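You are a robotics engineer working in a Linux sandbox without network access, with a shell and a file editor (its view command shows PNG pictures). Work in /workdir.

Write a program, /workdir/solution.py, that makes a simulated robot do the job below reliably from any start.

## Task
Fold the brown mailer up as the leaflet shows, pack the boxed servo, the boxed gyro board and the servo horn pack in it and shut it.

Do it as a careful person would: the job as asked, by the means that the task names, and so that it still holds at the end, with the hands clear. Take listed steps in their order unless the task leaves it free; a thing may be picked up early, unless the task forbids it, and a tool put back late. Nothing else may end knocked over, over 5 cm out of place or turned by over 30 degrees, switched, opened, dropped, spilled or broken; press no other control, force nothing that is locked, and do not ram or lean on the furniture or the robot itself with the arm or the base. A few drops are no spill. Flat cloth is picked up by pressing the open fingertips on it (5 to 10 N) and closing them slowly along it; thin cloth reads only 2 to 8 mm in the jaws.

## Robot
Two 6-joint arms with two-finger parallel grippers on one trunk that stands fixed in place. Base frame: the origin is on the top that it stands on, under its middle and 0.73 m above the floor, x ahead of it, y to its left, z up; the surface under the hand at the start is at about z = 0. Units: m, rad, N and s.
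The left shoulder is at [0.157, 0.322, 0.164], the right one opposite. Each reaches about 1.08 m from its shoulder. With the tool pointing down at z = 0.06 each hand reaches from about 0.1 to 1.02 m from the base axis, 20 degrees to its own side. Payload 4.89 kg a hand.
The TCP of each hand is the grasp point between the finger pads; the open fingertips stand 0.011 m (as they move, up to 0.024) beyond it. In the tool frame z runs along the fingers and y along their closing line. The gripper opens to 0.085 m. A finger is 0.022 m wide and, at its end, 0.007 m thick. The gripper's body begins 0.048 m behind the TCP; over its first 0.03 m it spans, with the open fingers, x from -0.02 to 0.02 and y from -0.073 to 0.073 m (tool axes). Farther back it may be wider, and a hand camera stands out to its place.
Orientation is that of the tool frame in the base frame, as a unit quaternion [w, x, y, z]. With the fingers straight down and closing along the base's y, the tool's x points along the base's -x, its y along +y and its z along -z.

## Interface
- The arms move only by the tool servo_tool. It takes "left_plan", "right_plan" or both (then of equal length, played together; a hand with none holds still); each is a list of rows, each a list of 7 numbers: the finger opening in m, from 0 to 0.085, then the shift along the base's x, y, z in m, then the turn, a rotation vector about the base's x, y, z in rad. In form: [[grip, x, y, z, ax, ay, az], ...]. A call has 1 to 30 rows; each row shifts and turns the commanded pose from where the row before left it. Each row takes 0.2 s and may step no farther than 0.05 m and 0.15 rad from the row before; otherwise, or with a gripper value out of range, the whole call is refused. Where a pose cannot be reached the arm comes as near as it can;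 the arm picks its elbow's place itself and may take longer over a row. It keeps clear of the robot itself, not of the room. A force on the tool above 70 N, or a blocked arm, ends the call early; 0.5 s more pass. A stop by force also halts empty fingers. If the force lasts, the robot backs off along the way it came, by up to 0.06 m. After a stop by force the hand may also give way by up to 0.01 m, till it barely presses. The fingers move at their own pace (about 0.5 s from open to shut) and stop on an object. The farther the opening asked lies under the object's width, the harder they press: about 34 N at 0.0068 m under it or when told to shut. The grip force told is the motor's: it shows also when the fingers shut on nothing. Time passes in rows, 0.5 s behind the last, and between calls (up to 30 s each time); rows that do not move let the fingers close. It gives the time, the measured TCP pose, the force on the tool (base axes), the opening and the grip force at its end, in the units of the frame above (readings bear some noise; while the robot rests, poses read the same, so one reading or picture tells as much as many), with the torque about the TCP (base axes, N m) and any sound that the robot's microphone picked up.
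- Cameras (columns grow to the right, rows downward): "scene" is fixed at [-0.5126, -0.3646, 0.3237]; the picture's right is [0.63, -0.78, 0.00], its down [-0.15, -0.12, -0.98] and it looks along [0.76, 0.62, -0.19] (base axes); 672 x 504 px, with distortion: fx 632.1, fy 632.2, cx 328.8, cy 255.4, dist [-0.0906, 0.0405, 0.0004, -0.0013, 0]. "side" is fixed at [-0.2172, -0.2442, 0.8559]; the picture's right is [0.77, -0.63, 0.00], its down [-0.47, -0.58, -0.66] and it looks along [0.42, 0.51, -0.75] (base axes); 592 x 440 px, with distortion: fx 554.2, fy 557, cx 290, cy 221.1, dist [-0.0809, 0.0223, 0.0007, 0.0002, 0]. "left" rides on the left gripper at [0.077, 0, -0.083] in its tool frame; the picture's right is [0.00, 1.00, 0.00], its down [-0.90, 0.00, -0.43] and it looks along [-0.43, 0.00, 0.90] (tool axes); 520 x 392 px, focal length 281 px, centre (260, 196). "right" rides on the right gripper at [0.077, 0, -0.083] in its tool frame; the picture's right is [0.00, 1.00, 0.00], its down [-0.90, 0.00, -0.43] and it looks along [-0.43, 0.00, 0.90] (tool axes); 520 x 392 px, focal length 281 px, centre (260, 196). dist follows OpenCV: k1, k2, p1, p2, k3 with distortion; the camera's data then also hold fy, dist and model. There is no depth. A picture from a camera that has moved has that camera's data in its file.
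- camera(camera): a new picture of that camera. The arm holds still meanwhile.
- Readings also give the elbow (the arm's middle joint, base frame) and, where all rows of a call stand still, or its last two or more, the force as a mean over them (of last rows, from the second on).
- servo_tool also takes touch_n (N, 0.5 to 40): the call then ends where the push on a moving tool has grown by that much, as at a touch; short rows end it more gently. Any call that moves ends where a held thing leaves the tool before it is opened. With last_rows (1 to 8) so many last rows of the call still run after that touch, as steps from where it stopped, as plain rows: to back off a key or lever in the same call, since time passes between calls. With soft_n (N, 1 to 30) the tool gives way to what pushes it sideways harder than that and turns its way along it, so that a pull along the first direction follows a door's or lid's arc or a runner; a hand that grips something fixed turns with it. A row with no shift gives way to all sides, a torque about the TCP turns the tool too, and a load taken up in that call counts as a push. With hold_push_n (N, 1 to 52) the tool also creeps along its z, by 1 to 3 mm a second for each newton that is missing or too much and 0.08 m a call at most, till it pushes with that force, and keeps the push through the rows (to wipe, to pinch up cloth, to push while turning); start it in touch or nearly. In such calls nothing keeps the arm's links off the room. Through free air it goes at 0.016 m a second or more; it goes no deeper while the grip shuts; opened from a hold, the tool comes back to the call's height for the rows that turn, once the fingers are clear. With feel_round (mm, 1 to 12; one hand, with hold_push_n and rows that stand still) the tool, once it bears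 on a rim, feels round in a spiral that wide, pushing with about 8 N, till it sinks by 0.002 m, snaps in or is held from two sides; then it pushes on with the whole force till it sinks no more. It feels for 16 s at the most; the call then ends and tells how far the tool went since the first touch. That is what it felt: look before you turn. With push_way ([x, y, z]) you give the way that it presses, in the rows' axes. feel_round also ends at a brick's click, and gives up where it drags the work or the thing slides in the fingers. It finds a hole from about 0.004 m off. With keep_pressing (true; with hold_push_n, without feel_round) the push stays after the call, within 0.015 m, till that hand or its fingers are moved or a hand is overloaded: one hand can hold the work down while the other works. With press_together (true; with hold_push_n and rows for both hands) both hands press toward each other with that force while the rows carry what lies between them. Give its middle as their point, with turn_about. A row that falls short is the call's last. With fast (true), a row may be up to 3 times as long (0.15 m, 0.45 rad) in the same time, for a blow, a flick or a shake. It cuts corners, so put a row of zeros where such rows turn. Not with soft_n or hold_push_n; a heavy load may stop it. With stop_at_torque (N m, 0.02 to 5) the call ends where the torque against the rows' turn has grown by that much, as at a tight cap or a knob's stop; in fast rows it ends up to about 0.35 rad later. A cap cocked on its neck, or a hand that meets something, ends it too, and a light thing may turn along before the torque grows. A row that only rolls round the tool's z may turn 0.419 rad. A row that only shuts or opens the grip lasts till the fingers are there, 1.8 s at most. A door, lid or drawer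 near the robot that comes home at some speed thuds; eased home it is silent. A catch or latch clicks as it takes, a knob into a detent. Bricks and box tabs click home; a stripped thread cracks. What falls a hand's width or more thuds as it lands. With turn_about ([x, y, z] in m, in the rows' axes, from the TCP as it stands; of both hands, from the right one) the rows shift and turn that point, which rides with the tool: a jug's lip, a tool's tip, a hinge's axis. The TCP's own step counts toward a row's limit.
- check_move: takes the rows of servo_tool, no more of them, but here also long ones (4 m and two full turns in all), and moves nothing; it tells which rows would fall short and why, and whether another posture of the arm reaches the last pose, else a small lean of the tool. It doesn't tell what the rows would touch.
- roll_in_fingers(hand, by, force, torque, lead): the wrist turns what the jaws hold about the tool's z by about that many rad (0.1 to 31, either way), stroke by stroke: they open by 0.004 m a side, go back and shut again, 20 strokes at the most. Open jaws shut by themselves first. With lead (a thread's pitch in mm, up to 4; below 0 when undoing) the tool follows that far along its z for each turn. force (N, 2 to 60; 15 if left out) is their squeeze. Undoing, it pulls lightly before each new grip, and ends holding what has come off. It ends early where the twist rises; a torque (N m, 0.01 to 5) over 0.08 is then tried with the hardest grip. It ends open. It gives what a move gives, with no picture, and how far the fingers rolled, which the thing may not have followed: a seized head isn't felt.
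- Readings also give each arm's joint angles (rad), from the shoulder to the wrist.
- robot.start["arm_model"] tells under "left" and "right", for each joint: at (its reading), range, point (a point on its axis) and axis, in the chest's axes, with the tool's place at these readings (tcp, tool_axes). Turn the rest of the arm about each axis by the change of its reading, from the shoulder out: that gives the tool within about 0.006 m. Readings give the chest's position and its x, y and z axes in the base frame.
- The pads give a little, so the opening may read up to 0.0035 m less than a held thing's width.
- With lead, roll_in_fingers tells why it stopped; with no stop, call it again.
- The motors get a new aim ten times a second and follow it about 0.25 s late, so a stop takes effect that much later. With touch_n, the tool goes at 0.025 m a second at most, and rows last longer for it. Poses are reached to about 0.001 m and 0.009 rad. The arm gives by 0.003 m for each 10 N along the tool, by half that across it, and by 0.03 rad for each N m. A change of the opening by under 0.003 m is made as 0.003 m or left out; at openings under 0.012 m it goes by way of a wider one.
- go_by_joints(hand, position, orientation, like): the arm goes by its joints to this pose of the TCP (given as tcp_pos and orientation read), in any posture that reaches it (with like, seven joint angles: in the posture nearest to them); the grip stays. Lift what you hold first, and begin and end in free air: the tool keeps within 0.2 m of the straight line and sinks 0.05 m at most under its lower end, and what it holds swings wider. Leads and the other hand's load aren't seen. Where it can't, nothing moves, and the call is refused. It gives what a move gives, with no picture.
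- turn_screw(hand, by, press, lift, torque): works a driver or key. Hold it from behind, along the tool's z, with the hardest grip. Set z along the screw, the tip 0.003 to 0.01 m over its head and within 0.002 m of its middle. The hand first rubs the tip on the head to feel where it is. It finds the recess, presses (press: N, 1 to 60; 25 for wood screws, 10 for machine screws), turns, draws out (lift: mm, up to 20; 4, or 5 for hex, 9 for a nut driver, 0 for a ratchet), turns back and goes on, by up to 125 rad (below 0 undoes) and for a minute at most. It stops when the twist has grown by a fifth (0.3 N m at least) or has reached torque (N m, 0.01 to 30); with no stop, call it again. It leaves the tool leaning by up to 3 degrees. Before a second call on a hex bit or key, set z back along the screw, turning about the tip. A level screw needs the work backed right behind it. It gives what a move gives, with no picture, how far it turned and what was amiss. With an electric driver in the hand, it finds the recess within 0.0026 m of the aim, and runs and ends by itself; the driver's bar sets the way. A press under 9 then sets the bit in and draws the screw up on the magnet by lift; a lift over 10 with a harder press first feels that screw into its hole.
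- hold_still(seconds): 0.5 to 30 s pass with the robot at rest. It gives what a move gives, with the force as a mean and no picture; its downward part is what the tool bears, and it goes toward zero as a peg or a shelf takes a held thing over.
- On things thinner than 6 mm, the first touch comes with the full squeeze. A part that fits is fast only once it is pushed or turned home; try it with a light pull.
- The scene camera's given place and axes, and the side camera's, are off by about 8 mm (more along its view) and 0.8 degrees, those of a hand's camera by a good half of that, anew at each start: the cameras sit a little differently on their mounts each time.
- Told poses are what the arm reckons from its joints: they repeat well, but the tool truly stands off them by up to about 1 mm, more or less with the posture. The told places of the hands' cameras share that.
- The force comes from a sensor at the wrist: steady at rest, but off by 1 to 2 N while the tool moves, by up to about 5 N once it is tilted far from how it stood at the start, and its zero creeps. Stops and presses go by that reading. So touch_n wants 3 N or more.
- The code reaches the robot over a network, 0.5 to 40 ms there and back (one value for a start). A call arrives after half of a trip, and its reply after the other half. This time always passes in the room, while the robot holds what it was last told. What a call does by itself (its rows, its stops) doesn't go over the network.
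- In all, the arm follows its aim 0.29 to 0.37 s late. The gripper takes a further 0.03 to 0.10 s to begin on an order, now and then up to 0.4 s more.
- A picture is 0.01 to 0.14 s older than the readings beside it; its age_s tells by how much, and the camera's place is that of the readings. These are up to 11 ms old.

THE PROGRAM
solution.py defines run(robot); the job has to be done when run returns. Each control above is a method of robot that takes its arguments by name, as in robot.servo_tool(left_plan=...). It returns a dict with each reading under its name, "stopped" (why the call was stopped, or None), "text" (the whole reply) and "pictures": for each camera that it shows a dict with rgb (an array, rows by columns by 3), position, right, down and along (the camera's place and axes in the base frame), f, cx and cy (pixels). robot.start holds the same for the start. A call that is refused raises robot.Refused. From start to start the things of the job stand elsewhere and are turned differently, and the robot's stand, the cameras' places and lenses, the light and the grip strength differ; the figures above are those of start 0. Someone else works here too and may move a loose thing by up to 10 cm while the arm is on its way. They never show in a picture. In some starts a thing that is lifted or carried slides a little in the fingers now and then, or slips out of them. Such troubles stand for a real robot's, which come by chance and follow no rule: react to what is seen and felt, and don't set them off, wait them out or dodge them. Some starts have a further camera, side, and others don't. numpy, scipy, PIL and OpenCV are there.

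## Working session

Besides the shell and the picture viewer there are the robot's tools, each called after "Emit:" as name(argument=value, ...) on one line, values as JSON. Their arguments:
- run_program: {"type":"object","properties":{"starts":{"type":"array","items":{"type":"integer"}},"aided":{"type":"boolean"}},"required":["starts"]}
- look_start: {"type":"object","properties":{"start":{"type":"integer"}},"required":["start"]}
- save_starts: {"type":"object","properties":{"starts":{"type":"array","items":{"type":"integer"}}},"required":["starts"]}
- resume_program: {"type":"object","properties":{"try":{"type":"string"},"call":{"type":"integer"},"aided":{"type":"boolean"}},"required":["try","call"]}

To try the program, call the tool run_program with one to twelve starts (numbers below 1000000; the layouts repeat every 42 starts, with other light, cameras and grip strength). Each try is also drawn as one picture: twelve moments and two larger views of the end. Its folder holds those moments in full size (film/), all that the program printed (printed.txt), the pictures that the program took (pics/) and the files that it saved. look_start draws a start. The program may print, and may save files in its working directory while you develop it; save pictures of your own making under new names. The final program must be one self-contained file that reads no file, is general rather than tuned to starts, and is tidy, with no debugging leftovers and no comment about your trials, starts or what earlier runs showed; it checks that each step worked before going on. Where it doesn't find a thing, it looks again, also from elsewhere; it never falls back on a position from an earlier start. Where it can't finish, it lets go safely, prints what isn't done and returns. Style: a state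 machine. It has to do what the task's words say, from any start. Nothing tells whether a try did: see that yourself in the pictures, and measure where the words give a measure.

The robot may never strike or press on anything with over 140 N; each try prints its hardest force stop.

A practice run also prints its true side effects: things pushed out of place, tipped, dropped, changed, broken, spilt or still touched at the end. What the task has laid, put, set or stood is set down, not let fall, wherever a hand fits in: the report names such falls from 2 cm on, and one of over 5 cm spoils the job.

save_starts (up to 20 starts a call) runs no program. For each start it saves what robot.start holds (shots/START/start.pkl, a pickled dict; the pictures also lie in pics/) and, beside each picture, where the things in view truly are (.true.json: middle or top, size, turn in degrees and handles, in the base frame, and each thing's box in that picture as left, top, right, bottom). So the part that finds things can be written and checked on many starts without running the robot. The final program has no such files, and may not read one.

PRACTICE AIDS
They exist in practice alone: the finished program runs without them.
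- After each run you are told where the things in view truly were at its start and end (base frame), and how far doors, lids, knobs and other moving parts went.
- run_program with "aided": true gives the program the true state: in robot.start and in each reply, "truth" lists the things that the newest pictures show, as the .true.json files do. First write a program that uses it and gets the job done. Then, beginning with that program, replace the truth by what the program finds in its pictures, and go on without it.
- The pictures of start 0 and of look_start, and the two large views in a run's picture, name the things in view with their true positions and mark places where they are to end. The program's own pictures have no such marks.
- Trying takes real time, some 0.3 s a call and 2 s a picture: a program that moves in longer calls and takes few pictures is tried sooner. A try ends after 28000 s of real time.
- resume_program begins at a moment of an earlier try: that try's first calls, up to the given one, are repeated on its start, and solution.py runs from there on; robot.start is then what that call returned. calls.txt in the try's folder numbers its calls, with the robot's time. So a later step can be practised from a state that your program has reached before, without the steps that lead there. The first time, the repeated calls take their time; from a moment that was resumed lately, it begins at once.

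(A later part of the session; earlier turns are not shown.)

```bash
cd /workdir; cat parts/p7_find.py parts/p8_eyes.py
```

```text
# ---------------------------------------------------------------- finding the mailer

def rim_of(outline, step):
    """Points along a flat outline, and the outline's direction at each."""
    corners = np.array(outline, float)
    points, ways = [], []
    for a, b in zip(corners, np.roll(corners, -1, 0)):
        count = max(1, round(np.linalg.norm(b - a) / step))
        points.append(a + (np.arange(count)[:, None] + 0.5) / count * (b - a))
        ways.append(np.tile(unit(b - a), (count, 1)))
    return np.vstack(points), np.vstack(ways)


def crease_numbers():
    """For each rim point, the number of the panel on whose crease it lies; 0 on a cut edge."""
    numbers = np.zeros(len(RIM_DOTS), int)
    for number, (name, (parent, crease, way, outline)) in list(enumerate(PANELS.items()))[1:]:
        across = np.array([way[1], way[0]])
        ends = [np.dot(corner, across) for corner in outline if np.dot(np.subtract(corner, crease), way) == 0]
        numbers[np.isin(RIM_OWNERS, [number, NAMES.index(parent)]) & (np.abs((RIM_DOTS - crease) @ way) < 0.1)
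                & (RIM_DOTS @ across > min(ends)) & (RIM_DOTS @ across < max(ends))] = number
    return numbers


def panel_map():
    """Which panel lies at each square millimetre of the flat blank."""
    chart = np.full((2 * MAP_MIDDLE, 2 * MAP_MIDDLE), 255, np.uint8)
    for number, panel in enumerate(PANELS.values()):
        cv2.fillPoly(chart, [np.int32(np.round(panel[3])) + MAP_MIDDLE], number)
    return chart


def lineage(name):
    return [name] + lineage(PANELS[name][0]) if name else []


NAMES = list(PANELS)
MAP_MIDDLE = 300
RIMS = [rim_of(panel[3], 5.0) for panel in PANELS.values()]
RIM_DOTS, RIM_WAYS = (np.vstack(column) for column in zip(*RIMS))
RIM_OWNERS = np.repeat(np.arange(len(RIMS)), [len(points) for points, _ in RIMS])
RIM_CREASES = crease_numbers()
PANEL_MAP = panel_map()
CARRIED_BY = np.array([[name in lineage(panel) for name in NAMES] for panel in NAMES])
CREASE_DOTS = lifted([panel[1] for panel in PANELS.values()], CARD / 2)
CREASE_AXES = lifted([(way[1], -way[0]) for _, _, way, _ in PANELS.values()], 0.0)
Edges = namedtuple("Edges", "numbers depths pixels normals")


class Model:
    """The mailer's panels and their rims, in the base frame."""

    def __init__(self, mailer):
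        self.mailer = mailer
        axes, shifts = zip(*panel_frames(mailer.folds).values())
        self.axes, self.origins = mailer.axes @ np.array(axes), mailer.world(shifts)
        self.ways = np.einsum("nij,nj->ni", self.axes[RIM_OWNERS, :, :2], RIM_WAYS)

    def place(self, panels, flat_points):
        return self.origins[panels] + np.einsum("...ij,...j->...i", self.axes[panels], flat_points) * MM

    def rim(self, depths, numbers=slice(None)):
        """Rim points at some depth (mm) from the outer face."""
        return self.place(RIM_OWNERS[numbers], lifted(RIM_DOTS[numbers], depths))

    def slopes(self, points, numbers):
        """How rim points move with the mailer's x, y and yaw, and with each fold by the degree."""
        panels = np.arange(len(NAMES))
        hinges = np.einsum("nij,nj->ni", self.axes, CREASE_AXES) * DEG
        folding = np.cross(hinges, points[:, None] - self.place(panels, CREASE_DOTS)) * CARRIED_BY[RIM_OWNERS[numbers], :, None]
        sliding = np.broadcast_to(np.eye(3)[:2], (len(points), 2, 3))
        return np.concatenate([sliding, np.cross(UP, points - self.mailer.centre)[:, None], folding], axis=1)

    def exposed(self, eye, points):
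        """Which points no panel hides from the eye."""
        near = (points - self.origins[:, None]) @ self.axes / MM
        rays = (eye - points) / np.linalg.norm(eye - points, axis=1, keepdims=True) @ self.axes
        way = (CARD / 2 - near[..., 2]) / np.where(np.abs(rays[..., 2]) < 1e-6, 1e-6, rays[..., 2])
        cells = np.clip(np.round(near[..., :2] + way[..., None] * rays[..., :2]) + MAP_MIDDLE, 0, 2 * MAP_MIDDLE - 1).astype(int)
        return ~np.any((way > 3) & (PANEL_MAP[cells[..., 1], cells[..., 0]] == np.arange(len(NAMES))[:, None]), axis=0)

    def silhouette(self, picture):
        mask = np.zeros(picture.clear.shape, np.uint8)
        for number, panel in enumerate(PANELS.values()):
            pixels = picture.project(self.place(number, np.vstack([lifted(panel[3], depth) for depth in (0.0, CARD)])))
            if pixels.min() > -998:
                cv2.fillConvexPoly(mask, cv2.convexHull(np.int32(pixels * 16)), 1, shift=4)
        return mask

    def edges(self, picture):
        """The rim points that a picture shows against the background, and those that it shows against card."""
        outer, middle, inner = (picture.project(self.rim(depth)) for depth in (0.0, CARD / 2, CARD))
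        along = picture.project(self.rim(CARD / 2) + self.ways * MM) - middle
        length = np.linalg.norm(along, axis=1)
        normals = along[:, ::-1] * [1, -1] / np.maximum(length, 1e-6)[:, None]
        rays = self.rim(CARD / 2) - picture.eye
        facing = np.abs((rays * self.axes[RIM_OWNERS, :, 2]).sum(1)) > 0.14 * np.linalg.norm(rays, axis=1)
        usable = facing & (length > 0.4 * np.median(length)) & picture.shows(middle + 6 * normals) & picture.shows(middle - 6 * normals)
        covered, found = self.silhouette(picture), []
        for outward in (normals, -normals):
            deep = ((inner - outer) * outward).sum(1) > 0
            pixels = np.where(deep[:, None], inner, outer)
            probes = pixels[:, None] + outward[:, None] * np.array([2, 4, 7])[:, None]
            free = usable & np.all(sample(covered, probes, cv2.INTER_NEAREST) == 0, axis=1)
            found.append((np.flatnonzero(free), CARD * deep[free], pixels[free], outward[free]))
        outline = Edges(*(np.concatenate(column) for column in zip(*found)))
        bent = np.abs([self.mailer.folds[name] for name in NAMES])[RIM_CREASES] > 25
        usable &= ((RIM_CREASES == 0) | (bent & (RIM_CREASES == RIM_OWNERS))) & self.exposed(picture.eye, self.rim(CARD / 2))
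        usable[outline.numbers] = False
        return outline, Edges(np.flatnonzero(usable), np.full(usable.sum(), CARD / 2), middle[usable], normals[usable])


def profiles(image, edges, reach):
    """The image across each edge in steps of half a pixel, evened out along the edge."""
    across = edges.pixels[:, None] + edges.normals[:, None] * np.arange(-reach, reach + 0.1, 0.5)[:, None]
    along = edges.normals[:, None, ::-1] * [1, -1]
    return sum(sample(image, across + way * along) for way in (-1.5, 0, 1.5)) / 3


def outline_strength(picture, edges, reach):
    """How clearly the card's colour ends at each step across the edges; about 1 at a clear one."""
    card = profiles(picture.card, edges, reach + 2)
    return (card[:, :-8] + card[:, 2:-6] - card[:, 6:-2] - card[:, 8:]) / 1.2 * (card[:, :-8] > 0.4)


def inner_strength(picture, edges, reach):
    """How clearly a step in the shade or a dark line runs at each step across the edges; about 1 at a clear one."""
    grey = profiles(picture.grey, edges, reach + 2.5)
    step, line = grey[:, 2:-8] - grey[:, 8:-2], np.maximum(grey[:, :-10] + grey[:, 10:] - 2 * grey[:, 5:-5], 0)
    return np.hypot(step, 0.7 * line) / 0.2


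def match(strength, edges, reach):
    """The edges that were found within reach, at the pixels where they are."""
    offsets = np.arange(-reach - 1, reach + 1.1, 0.5)
    best = (strength * (1 - 0.3 * (offsets / reach) ** 2))[:, 2:-2].argmax(1) + 2
    window = best[:, None] + np.arange(-2, 3)
    near = np.take_along_axis(strength, window, 1)
    weights = np.maximum(near - 0.5 * near[:, 2:3], 1e-5)
    shifts = (weights * offsets[window]).sum(1) / weights.sum(1)
    found = edges._replace(pixels=edges.pixels + edges.normals * shifts[:, None])
    return Edges(*(column[near[:, 2] > 0.45] for column in found))


# How to find each kind of edge, and how much one point of it counts.
EDGE_KINDS = ((outline_strength, 0.08), (inner_strength, 0.02))
PLACE_SPREAD = (0.01, 0.01, 0.06)
Finding = namedtuple("Finding", "mailer agreement count mounts")


class Mounts:
    """What is known of how the hands' cameras sit: their errors, and how sure these are."""

    def __init__(self, errors=None, sureness=None):
        self.errors = np.zeros(12) if errors is None else errors
        self.sureness = np.diag(np.tile(MOUNT_SPREAD, 2) ** -2.0) if sureness is None else sureness

    def fix(self, pictures):
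        for picture in pictures:
            picture.mount(self.errors.reshape(2, 6)[HANDS.index(picture.hand)])


def edge_misses(picture, model, edges):
    """By how many pixels the model misses found edges, and how that changes with the model and the cameras' errors."""
    points = model.rim(edges.depths, edges.numbers)
    seen, pixels = (points - picture.eye) @ picture.axes, picture.project(points)
    pull = np.column_stack([edges.normals, -(edges.normals * seen[:, :2]).sum(1) / seen[:, 2]]) * picture.focal / seen[:, 2:]
    cameras = np.zeros((len(points), 2, 6))
    cameras[:, HANDS.index(picture.hand)] = np.hstack([-pull, np.cross(pull, seen)])
    slopes = np.einsum("npi,ni->np", model.slopes(points, edges.numbers), pull @ picture.axes.T)
    return ((pixels - edges.pixels) * edges.normals).sum(1), np.hstack([slopes, cameras.reshape(-1, 12)])


def fold_spread(folds, name):
    """By how many degrees a fold may be off: what lies on the table or is rolled shut hardly moves."""
    if any(is_rolled(folds, side) and name in boxed_in(side) for side in SIDES):
        return 1.5
    if abs(folds[name]) > 5:
        return 4.0
    if all(folds[member] < 10 for member in lineage(name)):
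        return 0.3
    return 4.0 if name == "flap" else 1.0


def fit_mailer(pictures, mailer, mounts, reaches=(14, 8, 4, 2.5)):
    """Moves the mailer, its folds and the cameras onto the edges in the pictures."""
    own = 3 + len(NAMES)
    spreads = np.array([*PLACE_SPREAD, *(fold_spread(mailer.folds, name) for name in NAMES)])
    firmness = block_diag(np.diag(spreads ** -2.0), mounts.sureness)
    start = np.array([*mailer.centre[:2], mailer.yaw, *(mailer.folds[name] for name in NAMES), *mounts.errors])

    def model_at(values):
        Mounts(values[own:]).fix(pictures)
        return Model(Mailer(values[:2], values[2], dict(zip(NAMES, values[3:own]))))

    values, model = start, model_at(start)
    for reach in reaches:
        sought, matches = 0, []
        for picture in pictures:
            for kind, edges in enumerate(model.edges(picture)[:1 + (reach < 5)]):
                sought += len(edges.numbers) * (kind == 0)
                if len(edges.numbers):
                    matches.append((picture, kind, match(EDGE_KINDS[kind][0](picture, edges, reach + 1), edges, reach)))
        for _ in range(3):
            sureness, pull, agreeing = firmness.copy(), firmness @ (start - values), 0
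            for picture, kind, edges in matches:
                misses, slopes = edge_misses(picture, model, edges)
                weighted = slopes.T * EDGE_KINDS[kind][1] / (1 + (misses / (0.3 * reach)) ** 2)
                sureness += weighted @ slopes
                pull -= weighted @ misses
                agreeing += (np.abs(misses) < 0.6 * reach).sum() * (kind == 0)
            values = values + np.linalg.solve(sureness, pull)
            model = model_at(values)
    learned = Mounts(values[own:], np.linalg.inv(np.linalg.inv(sureness)[own:, own:]))
    return Finding(model.mailer, agreeing / max(60, sought), sought, learned)


def support(pictures, mailer):
    """How well a shape of the mailer explains the card's colour and the edges in the pictures, in rim points."""
    model, total = Model(mailer), 0.0
    for picture in pictures:
        area = (np.linalg.norm(picture.eye - mailer.centre) / picture.focal / MM) ** 2
        total += area * cv2.mean(picture.votes * model.silhouette(picture))[0] * picture.votes.size / 150
        for (strength, _), edges in zip(EDGE_KINDS, model.edges(picture)):
            if len(edges.numbers):
                total += (np.clip(strength(picture, edges, 1).max(1), 0, 1) - 0.55).sum()
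    return total


def search_mailer(pictures, mailer, spread, turns):
    """The place within spread, and the turn among these, at which the mailer covers the most card colour."""
    body = mailer.local(mailer.cloud())[::9]
    hull = RIM_DOTS[::5]
    around = lifted(np.vstack([hull + 16 * heading(angle)[:2] for angle in np.arange(6) * np.pi / 3]), 0.0)
    around = around[cKDTree(mailer.local(mailer.cloud())[:, :2]).query(around[:, :2])[0] > 14][::2]
    shifts = lifted(np.dstack(np.meshgrid(*[np.arange(-spread, spread + 0.001, 0.01)] * 2)).reshape(-1, 2), 0.0)
    votes = [cv2.GaussianBlur(picture.votes, (0, 0), 2) for picture in pictures]
    best = (-np.inf, None)
    for angle in turns:
        trial = Mailer(mailer.centre, mailer.yaw + angle * DEG, mailer.folds)
        scores = sum(sign * sample(vote, picture.project(trial.world(points) + shifts[:, None])).mean(1)
                     for picture, vote in zip(pictures, votes) for points, sign in ((body, 1), (around, -0.5)))
        if scores.max() > best[0]:
            best = scores.max(), Mailer(trial.centre + shifts[scores.argmax()], trial.yaw, trial.folds)
    return best[1]


SPRUNG_ROLL = (43.0, 67.0)
CLEARLY_BETTER = 15.0


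def fold_choices(name):
    """The shapes that a fold may have come to; a side wall may be straight, or sprung open from a roll."""
    if name.endswith("outer"):
        shapes = [(outer, 0, 0) for outer in range(0, 91, 5)] + [(outer, *SPRUNG_ROLL) for outer in range(0, 66, 5)] + [(90, 90, 90)]
        return [dict(zip(side_panels(name.split()[0]), map(float, shape))) for shape in shapes]
    if name == "lid":
        return [{"lid": lid, "flap": flap} for lid in np.arange(-10.0, 91, 5) for flap in (0.0, 55.0, 90.0)]
    if name == "back":
        return [{"back": back, "lid": lid} for back in np.arange(0.0, 111, 2.5) for lid in (0.0, -6.0, -12.0) if back > 70 or not lid]
    return [] if name.endswith(("base", "top", "inner")) else [{name: angle} for angle in np.arange(-35.0, 121, 5)]


def measure_mailer(pictures, guesses, mounts, doubtful):
    """Finds the mailer's place and the doubtful folds; an angle far from the guessed one must fit clearly better."""
    def fitted(guess):
        finding = fit_mailer(pictures, guess, mounts)
        return support(pictures, finding.mailer), finding

    def settled():
        return Mailer(best.mailer.centre, best.mailer.yaw, guesses[0].folds | {name: best.mailer.folds[name] for name in measured})

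    score, best = max(map(fitted, guesses), key=lambda pair: pair[0])
    measured = set()
    for choices in filter(None, map(fold_choices, doubtful)):
        best.mounts.fix(pictures)
        choice = max(choices, key=lambda folds: support(pictures, settled().bent(folds)))
        if any(abs(angle - best.mailer.folds[name]) > 2.5 for name, angle in choice.items()):
            rival_score, rival = fitted(settled().bent(choice))
            if rival_score > score + CLEARLY_BETTER:
                score, best = rival_score, rival
        measured.update(choice)
    best.mounts.fix(pictures)
    return best._replace(mailer=settled())


# ---------------------------------------------------------------- looking

SURVEY = {"right": [(0.24, -0.62), (0.22, -0.2), (0.48, -0.05)], "left": [(0.24, 0.5), (0.48, 0.33), (0.22, 0.12)]}
SURVEY_HEIGHT, CLEAR_HEIGHT = 0.58, 0.35
FROM_ABOVE = [(0, 0), (9, 0), (9, 90), (9, 180), (9, 270)]
FROM_AROUND = [(25, bearing) for bearing in range(0, 360, 45)]
PATCH = lifted(list(itertools.product(np.linspace(-1, 1, 7), repeat=2)), 0.0)
BEHIND_SHOULDERS = {hand: foot_of(hand) + [-0.18, 0, 0.14] + PATCH * [0.05, 0.2, 0] for hand in HANDS}
# Until the table has been seen, the arms keep clear of these places.
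UNSEEN = np.array([(x, y, 0.28) for x in np.arange(-0.3, 0.7, 0.04) for y in np.arange(-0.9, 0.9, 0.04) if not -0.2 < x < 0.42]
                  + [(-0.125, y, 0.16) for y in np.arange(-0.7, 0.7, 0.02)])
PART_MISFIT = 0.006
GOOD_FIT, FAIR_FIT = 0.72, 0.5


def from_aside(mailer, *bearings):
    return [(35, mailer.yaw / DEG + bearing + extra) for bearing in bearings for extra in (-20, 0, 20)]


class Eyes:
    """Takes pictures with the hands' cameras and chooses where from."""

    def __init__(self, arms):
        self.arms = arms
        self.mounts = Mounts()
        self.greys = {}

    def take(self, hand):
        data = self.arms.robot.camera(camera=hand)["pictures"][hand]
        picture = Picture(hand, data, np.vstack([self.arms.body(name).whole for name in HANDS] + [POLE]))
        self.mounts.fix([picture])
        if hand in self.greys:
            picture.balance(self.greys[hand])
        return picture

    def best_view(self, neighbours, points, distance, slants, cloud):
        """(share of the points in sight, hand, pose) of the best view by one of the hands, each beside its neighbour."""
        target = (points.min(0) + points.max(0)) / 2
        best = (-np.inf, 0.0, None, None)
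        for hand, neighbour in neighbours.items():
            opening = self.arms.opening(hand)
            space = Surroundings(hand, opening, neighbour, cloud, 0.03)
            for pose in view_poses(target, distance, slants):
                joints = solve_joints(hand, pose)
                if joints is None:
                    continue
                shapes = np.vstack([Body(hand, joints, opening).whole, neighbour.whole, POLE])
                share = in_view(camera_pose(pose), points, shapes).mean()
                score = share - 0.1 * np.linalg.norm((joints - self.arms.joints(hand)) * JOINT_WEIGHT)
                if score > best[0] and space.room(joints) > 0.005:
                    best = score, share, hand, pose
        return best[1:]

    def settle_colours(self, pictures):
        self.greys = {hand: table_grey([picture for picture in pictures if picture.hand == hand]) for hand in HANDS}
        for picture in pictures:
            picture.balance(self.greys[picture.hand])

    def measure(self, pictures, belief, doubtful=()):
        """The mailer as the pictures show it, or None; a good fit also tells how the cameras sit."""
        finding = measure_mailer(pictures, [belief], self.mounts, doubtful)
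        if finding.agreement < GOOD_FIT:
            self.mounts.fix(pictures)
            guesses = [belief, search_mailer(pictures, belief, 0.12, range(-30, 31, 5))]
            finding = measure_mailer(pictures, guesses, self.mounts, [*doubtful, *loose_folds(belief.folds)])
        if finding.agreement > GOOD_FIT:
            self.mounts = finding.mounts
        self.mounts.fix(pictures)
        return finding.mailer if finding.agreement > FAIR_FIT else None

    def find_blank(self, pictures):
        """The flat mailer in pictures of the whole table, or None."""
        spots = np.vstack([picture.ground(picture.pixels[::4, ::4])[(picture.card[::4, ::4] > 0.8) & (picture.clear[::4, ::4] > 0)]
                           for picture in pictures])
        spots = thinned(spots[(np.abs(spots[:, 0] - 0.25) < 0.3) & (np.abs(spots[:, 1]) < 0.9)], 0.01)
        for _ in range(3):
            if len(spots) < 100:
                break
            crowds = cKDTree(spots).query_ball_point(spots, 0.16, return_length=True)
            blank = self.measure(pictures, search_mailer(pictures, Mailer(spots[crowds.argmax()], 0), 0.14, range(0, 360, 6)))
            if blank:
                return blank
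            spots = spots[np.linalg.norm(spots - spots[crowds.argmax()], axis=1) > 0.2]
        return None


def best_part(pictures, name, scene, near=None):
    """The best sighting of a part on the table in the pictures, or None."""
    found = [(misfit + (0.01 * np.linalg.norm(part.centre - near.centre) if near else 0), part)
             for picture in pictures for misfit, part in find_parts(picture, name)
             if misfit < PART_MISFIT and scene.inset(part.centre) > -0.01]
    if not found:
        return None
    part = min(found, key=lambda sighting: sighting[0])[1]
    return Part(name, part.centre, near.yaw + wrap(2 * (part.yaw - near.yaw)) / 2) if near else part
```

```bash
cd /workdir; cat parts/p4_fit.py
```

```text
# ---------------------------------------------------------------- fitting strokes to the arms

LEAST_ROOM, STATION_ROOM, AMPLE_ROOM = 0.0, 0.006, 0.014
Fit = namedtuple("Fit", "room hand stroke hold rest")


def upstanding(cloud):
    return np.vstack([cloud[cloud[:, 2] > 0.008], FAR_AWAY])


@lru_cache(maxsize=2000)
def card_tree(folds, without):
    return cKDTree(upstanding(card_dots(dict(folds), without) * MM))


def card_room(mailer, folds, shape, without=()):
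    """The room between balls and the panels that stand up."""
    placed = np.column_stack([mailer.local(shape[:, :3]) * MM, shape[:, 3]])
    return clearance(card_tree(tuple((name, round(angle)) for name, angle in folds.items()), without), placed)


def shared_room(mailer, hold, holder, worker, least):
    """The smallest room of a holding arm while the other one goes through its bodies."""
    room = AMPLE_ROOM
    for neighbour, folds in worker[len(worker) // 2:] + worker[:len(worker) // 2]:
        room = min(room, *holder.gaps_to(neighbour).values(), card_room(mailer, folds, holder.arm) - 0.012,
                   card_room(mailer, folds, holder.hand, hold.touches) + 0.008)
        if room < least:
            return -1.0
    return room


def low_balls(shape, height):
    return shape[shape[:, 2] - shape[:, 3] < height]


class Operation:
    """Strokes that do one thing in different ways, the holds that may go with them and the hands that may work."""

    def __init__(self, strokes, holds=(), hands=HANDS):
        self.strokes, self.holds, self.hands = strokes, holds, hands

    @cached_property
    def card(self):
        """All places that the card passes through, in the mailer's frame."""
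        return thinned(np.vstack([card_dots(folds) for _, _, folds in self.strokes[0].samples]), 12.0)

    @cached_property
    def result(self):
        return thinned(card_dots(self.strokes[0].samples[-1][2]), 12.0)


def footprint(frame, fit, card=np.zeros((0, 3))):
    """The places low over the table that the hands and the card pass through."""
    keys = fit.stroke.samples + (fit.hold.samples if fit.hold else [])
    hands = [low_balls(place_hand(frame.place(pose), opening), 0.03)[:, :3] for pose, opening, _ in keys]
    return np.vstack(hands + [frame.world(card[card[:, 2] < 30])])


# ---------------------------------------------------------------- planning on the table

BASE_CORNERS = lifted(PANELS["base"][3], 0.0)
FEET = [foot_of(hand)[:2] for hand in HANDS]
FLAT_CARD = thinned(card_dots({}), 12.0)
STATION_STEP = np.array([0.04, 0.04, 15 * DEG])
BETWEEN_ARMS = (0.27, -0.05)
CARRY_WEIGHT = np.array([1.0, 1.0, 0.25])


class Scene:
    """The table, what stands on it, the mailer, the parts that are not packed and the postures found out of reach."""

    def __init__(self, bounds, obstacles, mailer):
        self.low, self.high = bounds
        self.obstacles, self.things = obstacles, cKDTree(obstacles)
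        self.mailer = mailer
        self.parts = {}
        self.barred = []

    def cloud(self, without=None):
        parts = [part.cloud() for name, part in self.parts.items() if name != without]
        return np.vstack([self.obstacles, self.mailer.cloud(), *parts])

    def inset(self, points):
        """How far all the points lie within the table's rim."""
        flat = np.atleast_2d(points)[:, :2]
        return min((flat - self.low).min(initial=1.0), (self.high - flat).min(initial=1.0))

    def card_gaps(self, mailer, card, lasting):
        """The room of the card's points beyond the margins to keep; where they last, the shoulders must swing past."""
        card, lasting = mailer.world(card), mailer.world(lasting)
        raised, tall = upstanding(card), np.vstack([lasting[lasting[:, 2] > 0.09], FAR_AWAY])
        return {"base on the table": self.inset(mailer.world(BASE_CORNERS)),
                "card to things": min(0.05, self.things.query(card, distance_upper_bound=0.05)[0].min()) - 0.018,
                "card to pole": (cdist(raised, POLE[:, :3]) - POLE[:, 3]).min() - 0.015,
                "card to feet": cdist(raised[:, :2], FEET).min() - 0.095,
                "card to shoulders": (cdist(tall, SWINGING[:, :3]) - SWINGING[:, 3]).min() - 0.015}

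    def best_rest(self, hand, bodies):
        """(room, number) of the posture in which an arm best waits while the other one goes through these bodies."""
        rooms = []
        for waiting in RESTING[hand]:
            rooms.append(min(AMPLE_ROOM, clearance(self.things, waiting.swept) - 0.012,
                             *(value for body in bodies for value in body.gaps_to(waiting).values())))
            if rooms[-1] == AMPLE_ROOM:
                break
        return max(rooms), int(np.argmax(rooms))

    def bodies_along(self, frame, hand, stroke, things, least):
        """The arm's smallest room along a stroke and its (body, folds) there, or no bodies if that is under least."""
        chain = []
        for pose, opening, folds in stroke.samples:
            joints = solve_joints(hand, frame.place(pose))
            if joints is None or (chain and np.abs(joints - chain[-1][0]).max() > 0.9):
                return -1.0, []
            chain.append((joints, opening, folds))
        if any(name == hand and np.linalg.norm((chain[0][0] - joints) * JOINT_WEIGHT) < 0.05 for name, joints in self.barred):
            return -1.0, []
        room, bodies = AMPLE_ROOM, []
        for joints, opening, folds in chain:
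            body = Body(hand, joints, opening)
            room = min(room, *body.gaps().values(), clearance(things, body.swept) - 0.012,
                       card_room(frame, folds, body.arm) - 0.012, self.inset(low_balls(body.hand, 0.008)))
            if room < least:
                return -1.0, []
            bodies.append((body, folds))
        return room, bodies

    def fit_arms(self, frame, operation, least, enough=AMPLE_ROOM, things=None):
        """The hand, stroke and hold with the most room, or None; the first with enough room ends the search."""
        best, things = None, things or self.things
        for hand in sorted(operation.hands, key=lambda name: np.linalg.norm(frame.centre - foot_of(name))):
            holders = {}
            for stroke in operation.strokes:
                own, worker = self.bodies_along(frame, hand, stroke, things, least)
                for hold in (operation.holds or [None]) if worker else ():
                    rest = 0
                    if hold is None:
                        room, rest = self.best_rest(other(hand), [body for body, _ in worker[:0:-2] + worker[:1]])
                    else:
                        if hold not in holders:
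                            holders[hold] = self.bodies_along(frame, other(hand), hold, things, least)
                        room, bodies = holders[hold]
                        if min(room, own) >= least:
                            room = min(room, shared_room(frame, hold, bodies[-1][0], worker, least))
                    if min(room, own) >= least:
                        best = Fit(min(room, own), hand, stroke, hold, rest)
                        least = best.room + 0.002
                        if least > enough:
                            return best
        return best

    def fit(self, mailer, operation, least=LEAST_ROOM, enough=AMPLE_ROOM):
        if min(self.card_gaps(mailer, operation.card, operation.result).values()) < least - STATION_ROOM:
            return None
        return self.fit_arms(mailer, operation, least, enough)

    def fit_grasp(self, part, strokes, hands=HANDS):
        things = cKDTree(upstanding(self.cloud(without=part.name)), balanced_tree=False, compact_nodes=False)
        return self.fit_arms(part, Operation(strokes, hands=hands), LEAST_ROOM, things=things)

    def stations(self, operations, near, leeway):
        """Distinct places of the mailer that suit all operations: near ones and those with leeway first."""
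        @lru_cache(maxsize=None)
        def suits(cell):
            return all(self.fit(mailer_at(cell), operation, STATION_ROOM, STATION_ROOM) for operation in operations)

        def mailer_at(cell):
            x, y, yaw = cell * STATION_STEP
            return Mailer((x, y), yaw, self.mailer.folds)

        cells = itertools.product(range(4, 14), range(-12, 11), range(24))
        queue = sorted((near.apart(mailer_at(cell)), False, cell) for cell in cells)
        given = []
        while queue:
            cost, proven, cell = heapq.heappop(queue)
            if any(mailer_at(cell).apart(station) < 0.07 for station in given):
                continue
            if proven:
                given.append(mailer_at(cell))
                yield given[-1]
            elif suits(cell):
                failing = sum(not suits(tuple(cell + way)) for way in np.vstack([np.eye(3, dtype=int), -np.eye(3, dtype=int)]))
                heapq.heappush(queue, (cost + leeway * failing, True, cell))

    def beset_by(self, parts):
        """The same scene with these parts as fixed obstacles."""
        scene = Scene((self.low, self.high), np.vstack([self.obstacles, *(part.cloud() for part in parts)]), self.mailer)
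        scene.barred = self.barred
        return scene

    def plan_move(self, operations, parts, least_way):
        """A carry to a place well away from the parts that suits the first operation and, if it can be, the later ones."""
        spots = np.vstack([FAR_AWAY, *(part.cloud() for part in parts)])[:, :2]
        for count in range(len(operations), 0, -1) or [0]:
            stations = (station for station in self.stations([Operation(carrying_strokes(self.mailer.folds)), *operations[:count]], self.mailer, 0.012)
                        if station.apart(self.mailer) >= least_way and cdist(station.cloud()[:, :2], spots).min() > 0.06)
            for station in itertools.islice(stations, 6):
                if plan := self.plan_carry(self.mailer, station):
                    return plan
        return None

    def plan_carry(self, mailer, station):
        """A fit for the pinch by which the mailer can be slid to the station, and its places on the way; or None."""
        folds = mailer.folds
        card = thinned(card_dots(folds), 12.0)
        turning = wrap(station.yaw - mailer.yaw)
        start = np.array([*mailer.centre[:2], mailer.yaw])
        grips = []
        for stroke, hand in itertools.product(carrying_strokes(folds), HANDS):
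            ends = [self.bodies_along(place, hand, stroke, self.things, LEAST_ROOM)[1] for place in (mailer, station)]
            if all(ends):
                room, rest = self.best_rest(other(hand), [body for end in ends for body, _ in end])
                if room >= LEAST_ROOM:
                    grips.append(Fit(room, hand, stroke, None, rest))

        def gaps(state):
            trial = Mailer(state[:2], state[2], folds)
            joints = solve_joints(fit.hand, trial.place(fit.stroke.parts["hold"][0][0]))
            if joints is None:
                return {"reach": -1.0}
            body = Body(fit.hand, joints, CARD * MM)
            return {**self.card_gaps(trial, card, card), **body.gaps(), **body.gaps_to(RESTING[other(fit.hand)][fit.rest]),
                    "things": clearance(self.things, body.swept) - 0.012, "card": card_room(trial, folds, body.arm) - 0.012}

        for rounds in (0, 250):
            for way in (turning, turning - 2 * np.pi * np.sign(turning)):
                goal = np.array([*station.centre[:2], mailer.yaw + way])
                low, high = np.minimum(start, goal) - [0.1, 0.15, 0.5], np.maximum(start, goal) + [0.1, 0.15, 0.5]
                for fit in grips if abs(way) < 4.2 else ():
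                    path = plan_path(gaps, start, goal, CARRY_WEIGHT, low, high, rounds)
                    if path:
                        return fit, [Mailer(state[:2], state[2], folds)
                                     for a, b in zip(path, path[1:]) for state in line(a, b, CARRY_WEIGHT, 0.02)[1:]]
        return None

    def plan_pushes(self, station, suits, tries=2500):
        """Pushes that slide the flat blank to a place near the station that suits: each a (fit, its places); or None."""
        allowed = {name: min(0.0, value - 0.002) for name, value in self.card_gaps(self.mailer, FLAT_CARD, FLAT_CARD).items()}
        queue, order, seen = [], itertools.count(), set()

        @lru_cache(maxsize=None)
        def touching(blank, spot, inward):
            return [(hand, style) for style in PUSH_STYLES for hand in HANDS
                    if self.bodies_along(blank, hand, pushing(spot, inward, style), self.things, 0.002)[1]]

        def branch(blank, plan):
            for (spot, inward), veer, length in itertools.product(PUSH_SPOTS, (0, -20, 20), (30, 70, 120)):
                end = slid(blank, spot, inward + veer, length)
                cost = 0.035 * len(plan) + 0.0003 * abs(veer) + end.apart(station)
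                heapq.heappush(queue, (cost, next(order), blank, plan, end, (spot, inward, veer, length)))

        branch(self.mailer, [])
        while queue and tries:
            _, _, blank, plan, end, (spot, inward, veer, length) = heapq.heappop(queue)
            cell = tuple(np.round([*end.centre[:2] / 0.02, end.yaw / 0.12]))
            if cell in seen:
                continue
            tries -= 1
            places = [slid(blank, spot, inward + veer, way) for way in steps(0, length, 25)[1:]]
            if any(value < allowed[name] for place in places for name, value in self.card_gaps(place, FLAT_CARD, FLAT_CARD).items()):
                continue
            fits = (self.fit_arms(blank, Operation([pushing(spot, inward, style, veer, length)], hands=(hand,)), 0.002)
                    for hand, style in touching(blank, spot, inward))
            fit = next(filter(None, fits), None)
            if fit:
                seen.add(cell)
                plan = plan + [(fit, [blank, *places])]
                if end.apart(station) < 0.03 and suits(end):
                    return plan
                branch(end, plan)
        return None

    def free_place(self, part, hand, stroke, busy):
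        """A place out of the busy ones and far from the work where this grasp can set a part down, and its fit; or None."""
        taken = cKDTree(np.vstack([busy, self.cloud(without=part.name), POLE[:4, :3]])[:, :2])
        spots = [np.array([x, y]) for x in np.arange(0.16, 0.56, 0.04) for y in np.arange(-0.72, 0.7, 0.04)]
        spots = [spot for spot in spots if self.inset(spot) > 0.06 and taken.query(spot)[0] > 0.085]
        spots.sort(key=lambda spot: 0.25 * np.linalg.norm(spot - part.centre[:2]) - min(0.6, np.linalg.norm(spot - (0.25, -0.05))))
        for spot, angle in itertools.product(spots, (0, 45, -45, 90, -90, 135, -135, 180)):
            place = Part(part.name, spot, part.yaw + angle * DEG)
            fit = self.fit_grasp(place, [stroke], (hand,))
            if fit and self.fit_grasp(place, packing_grasps(part.name), (hand,)):
                return place, fit
        return None

    def plan_parking(self, part, busy):
        """A grasp of a part, a free place for it and the fit there; or None."""
        for hand in sorted(HANDS, key=lambda name: np.linalg.norm(part.centre - foot_of(name))):
            grasp = self.fit_grasp(part, any_grasps(part.name), (hand,))
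            parking = grasp and self.free_place(part, hand, grasp.stroke, busy)
            if parking:
                return grasp, *parking
        return None
```

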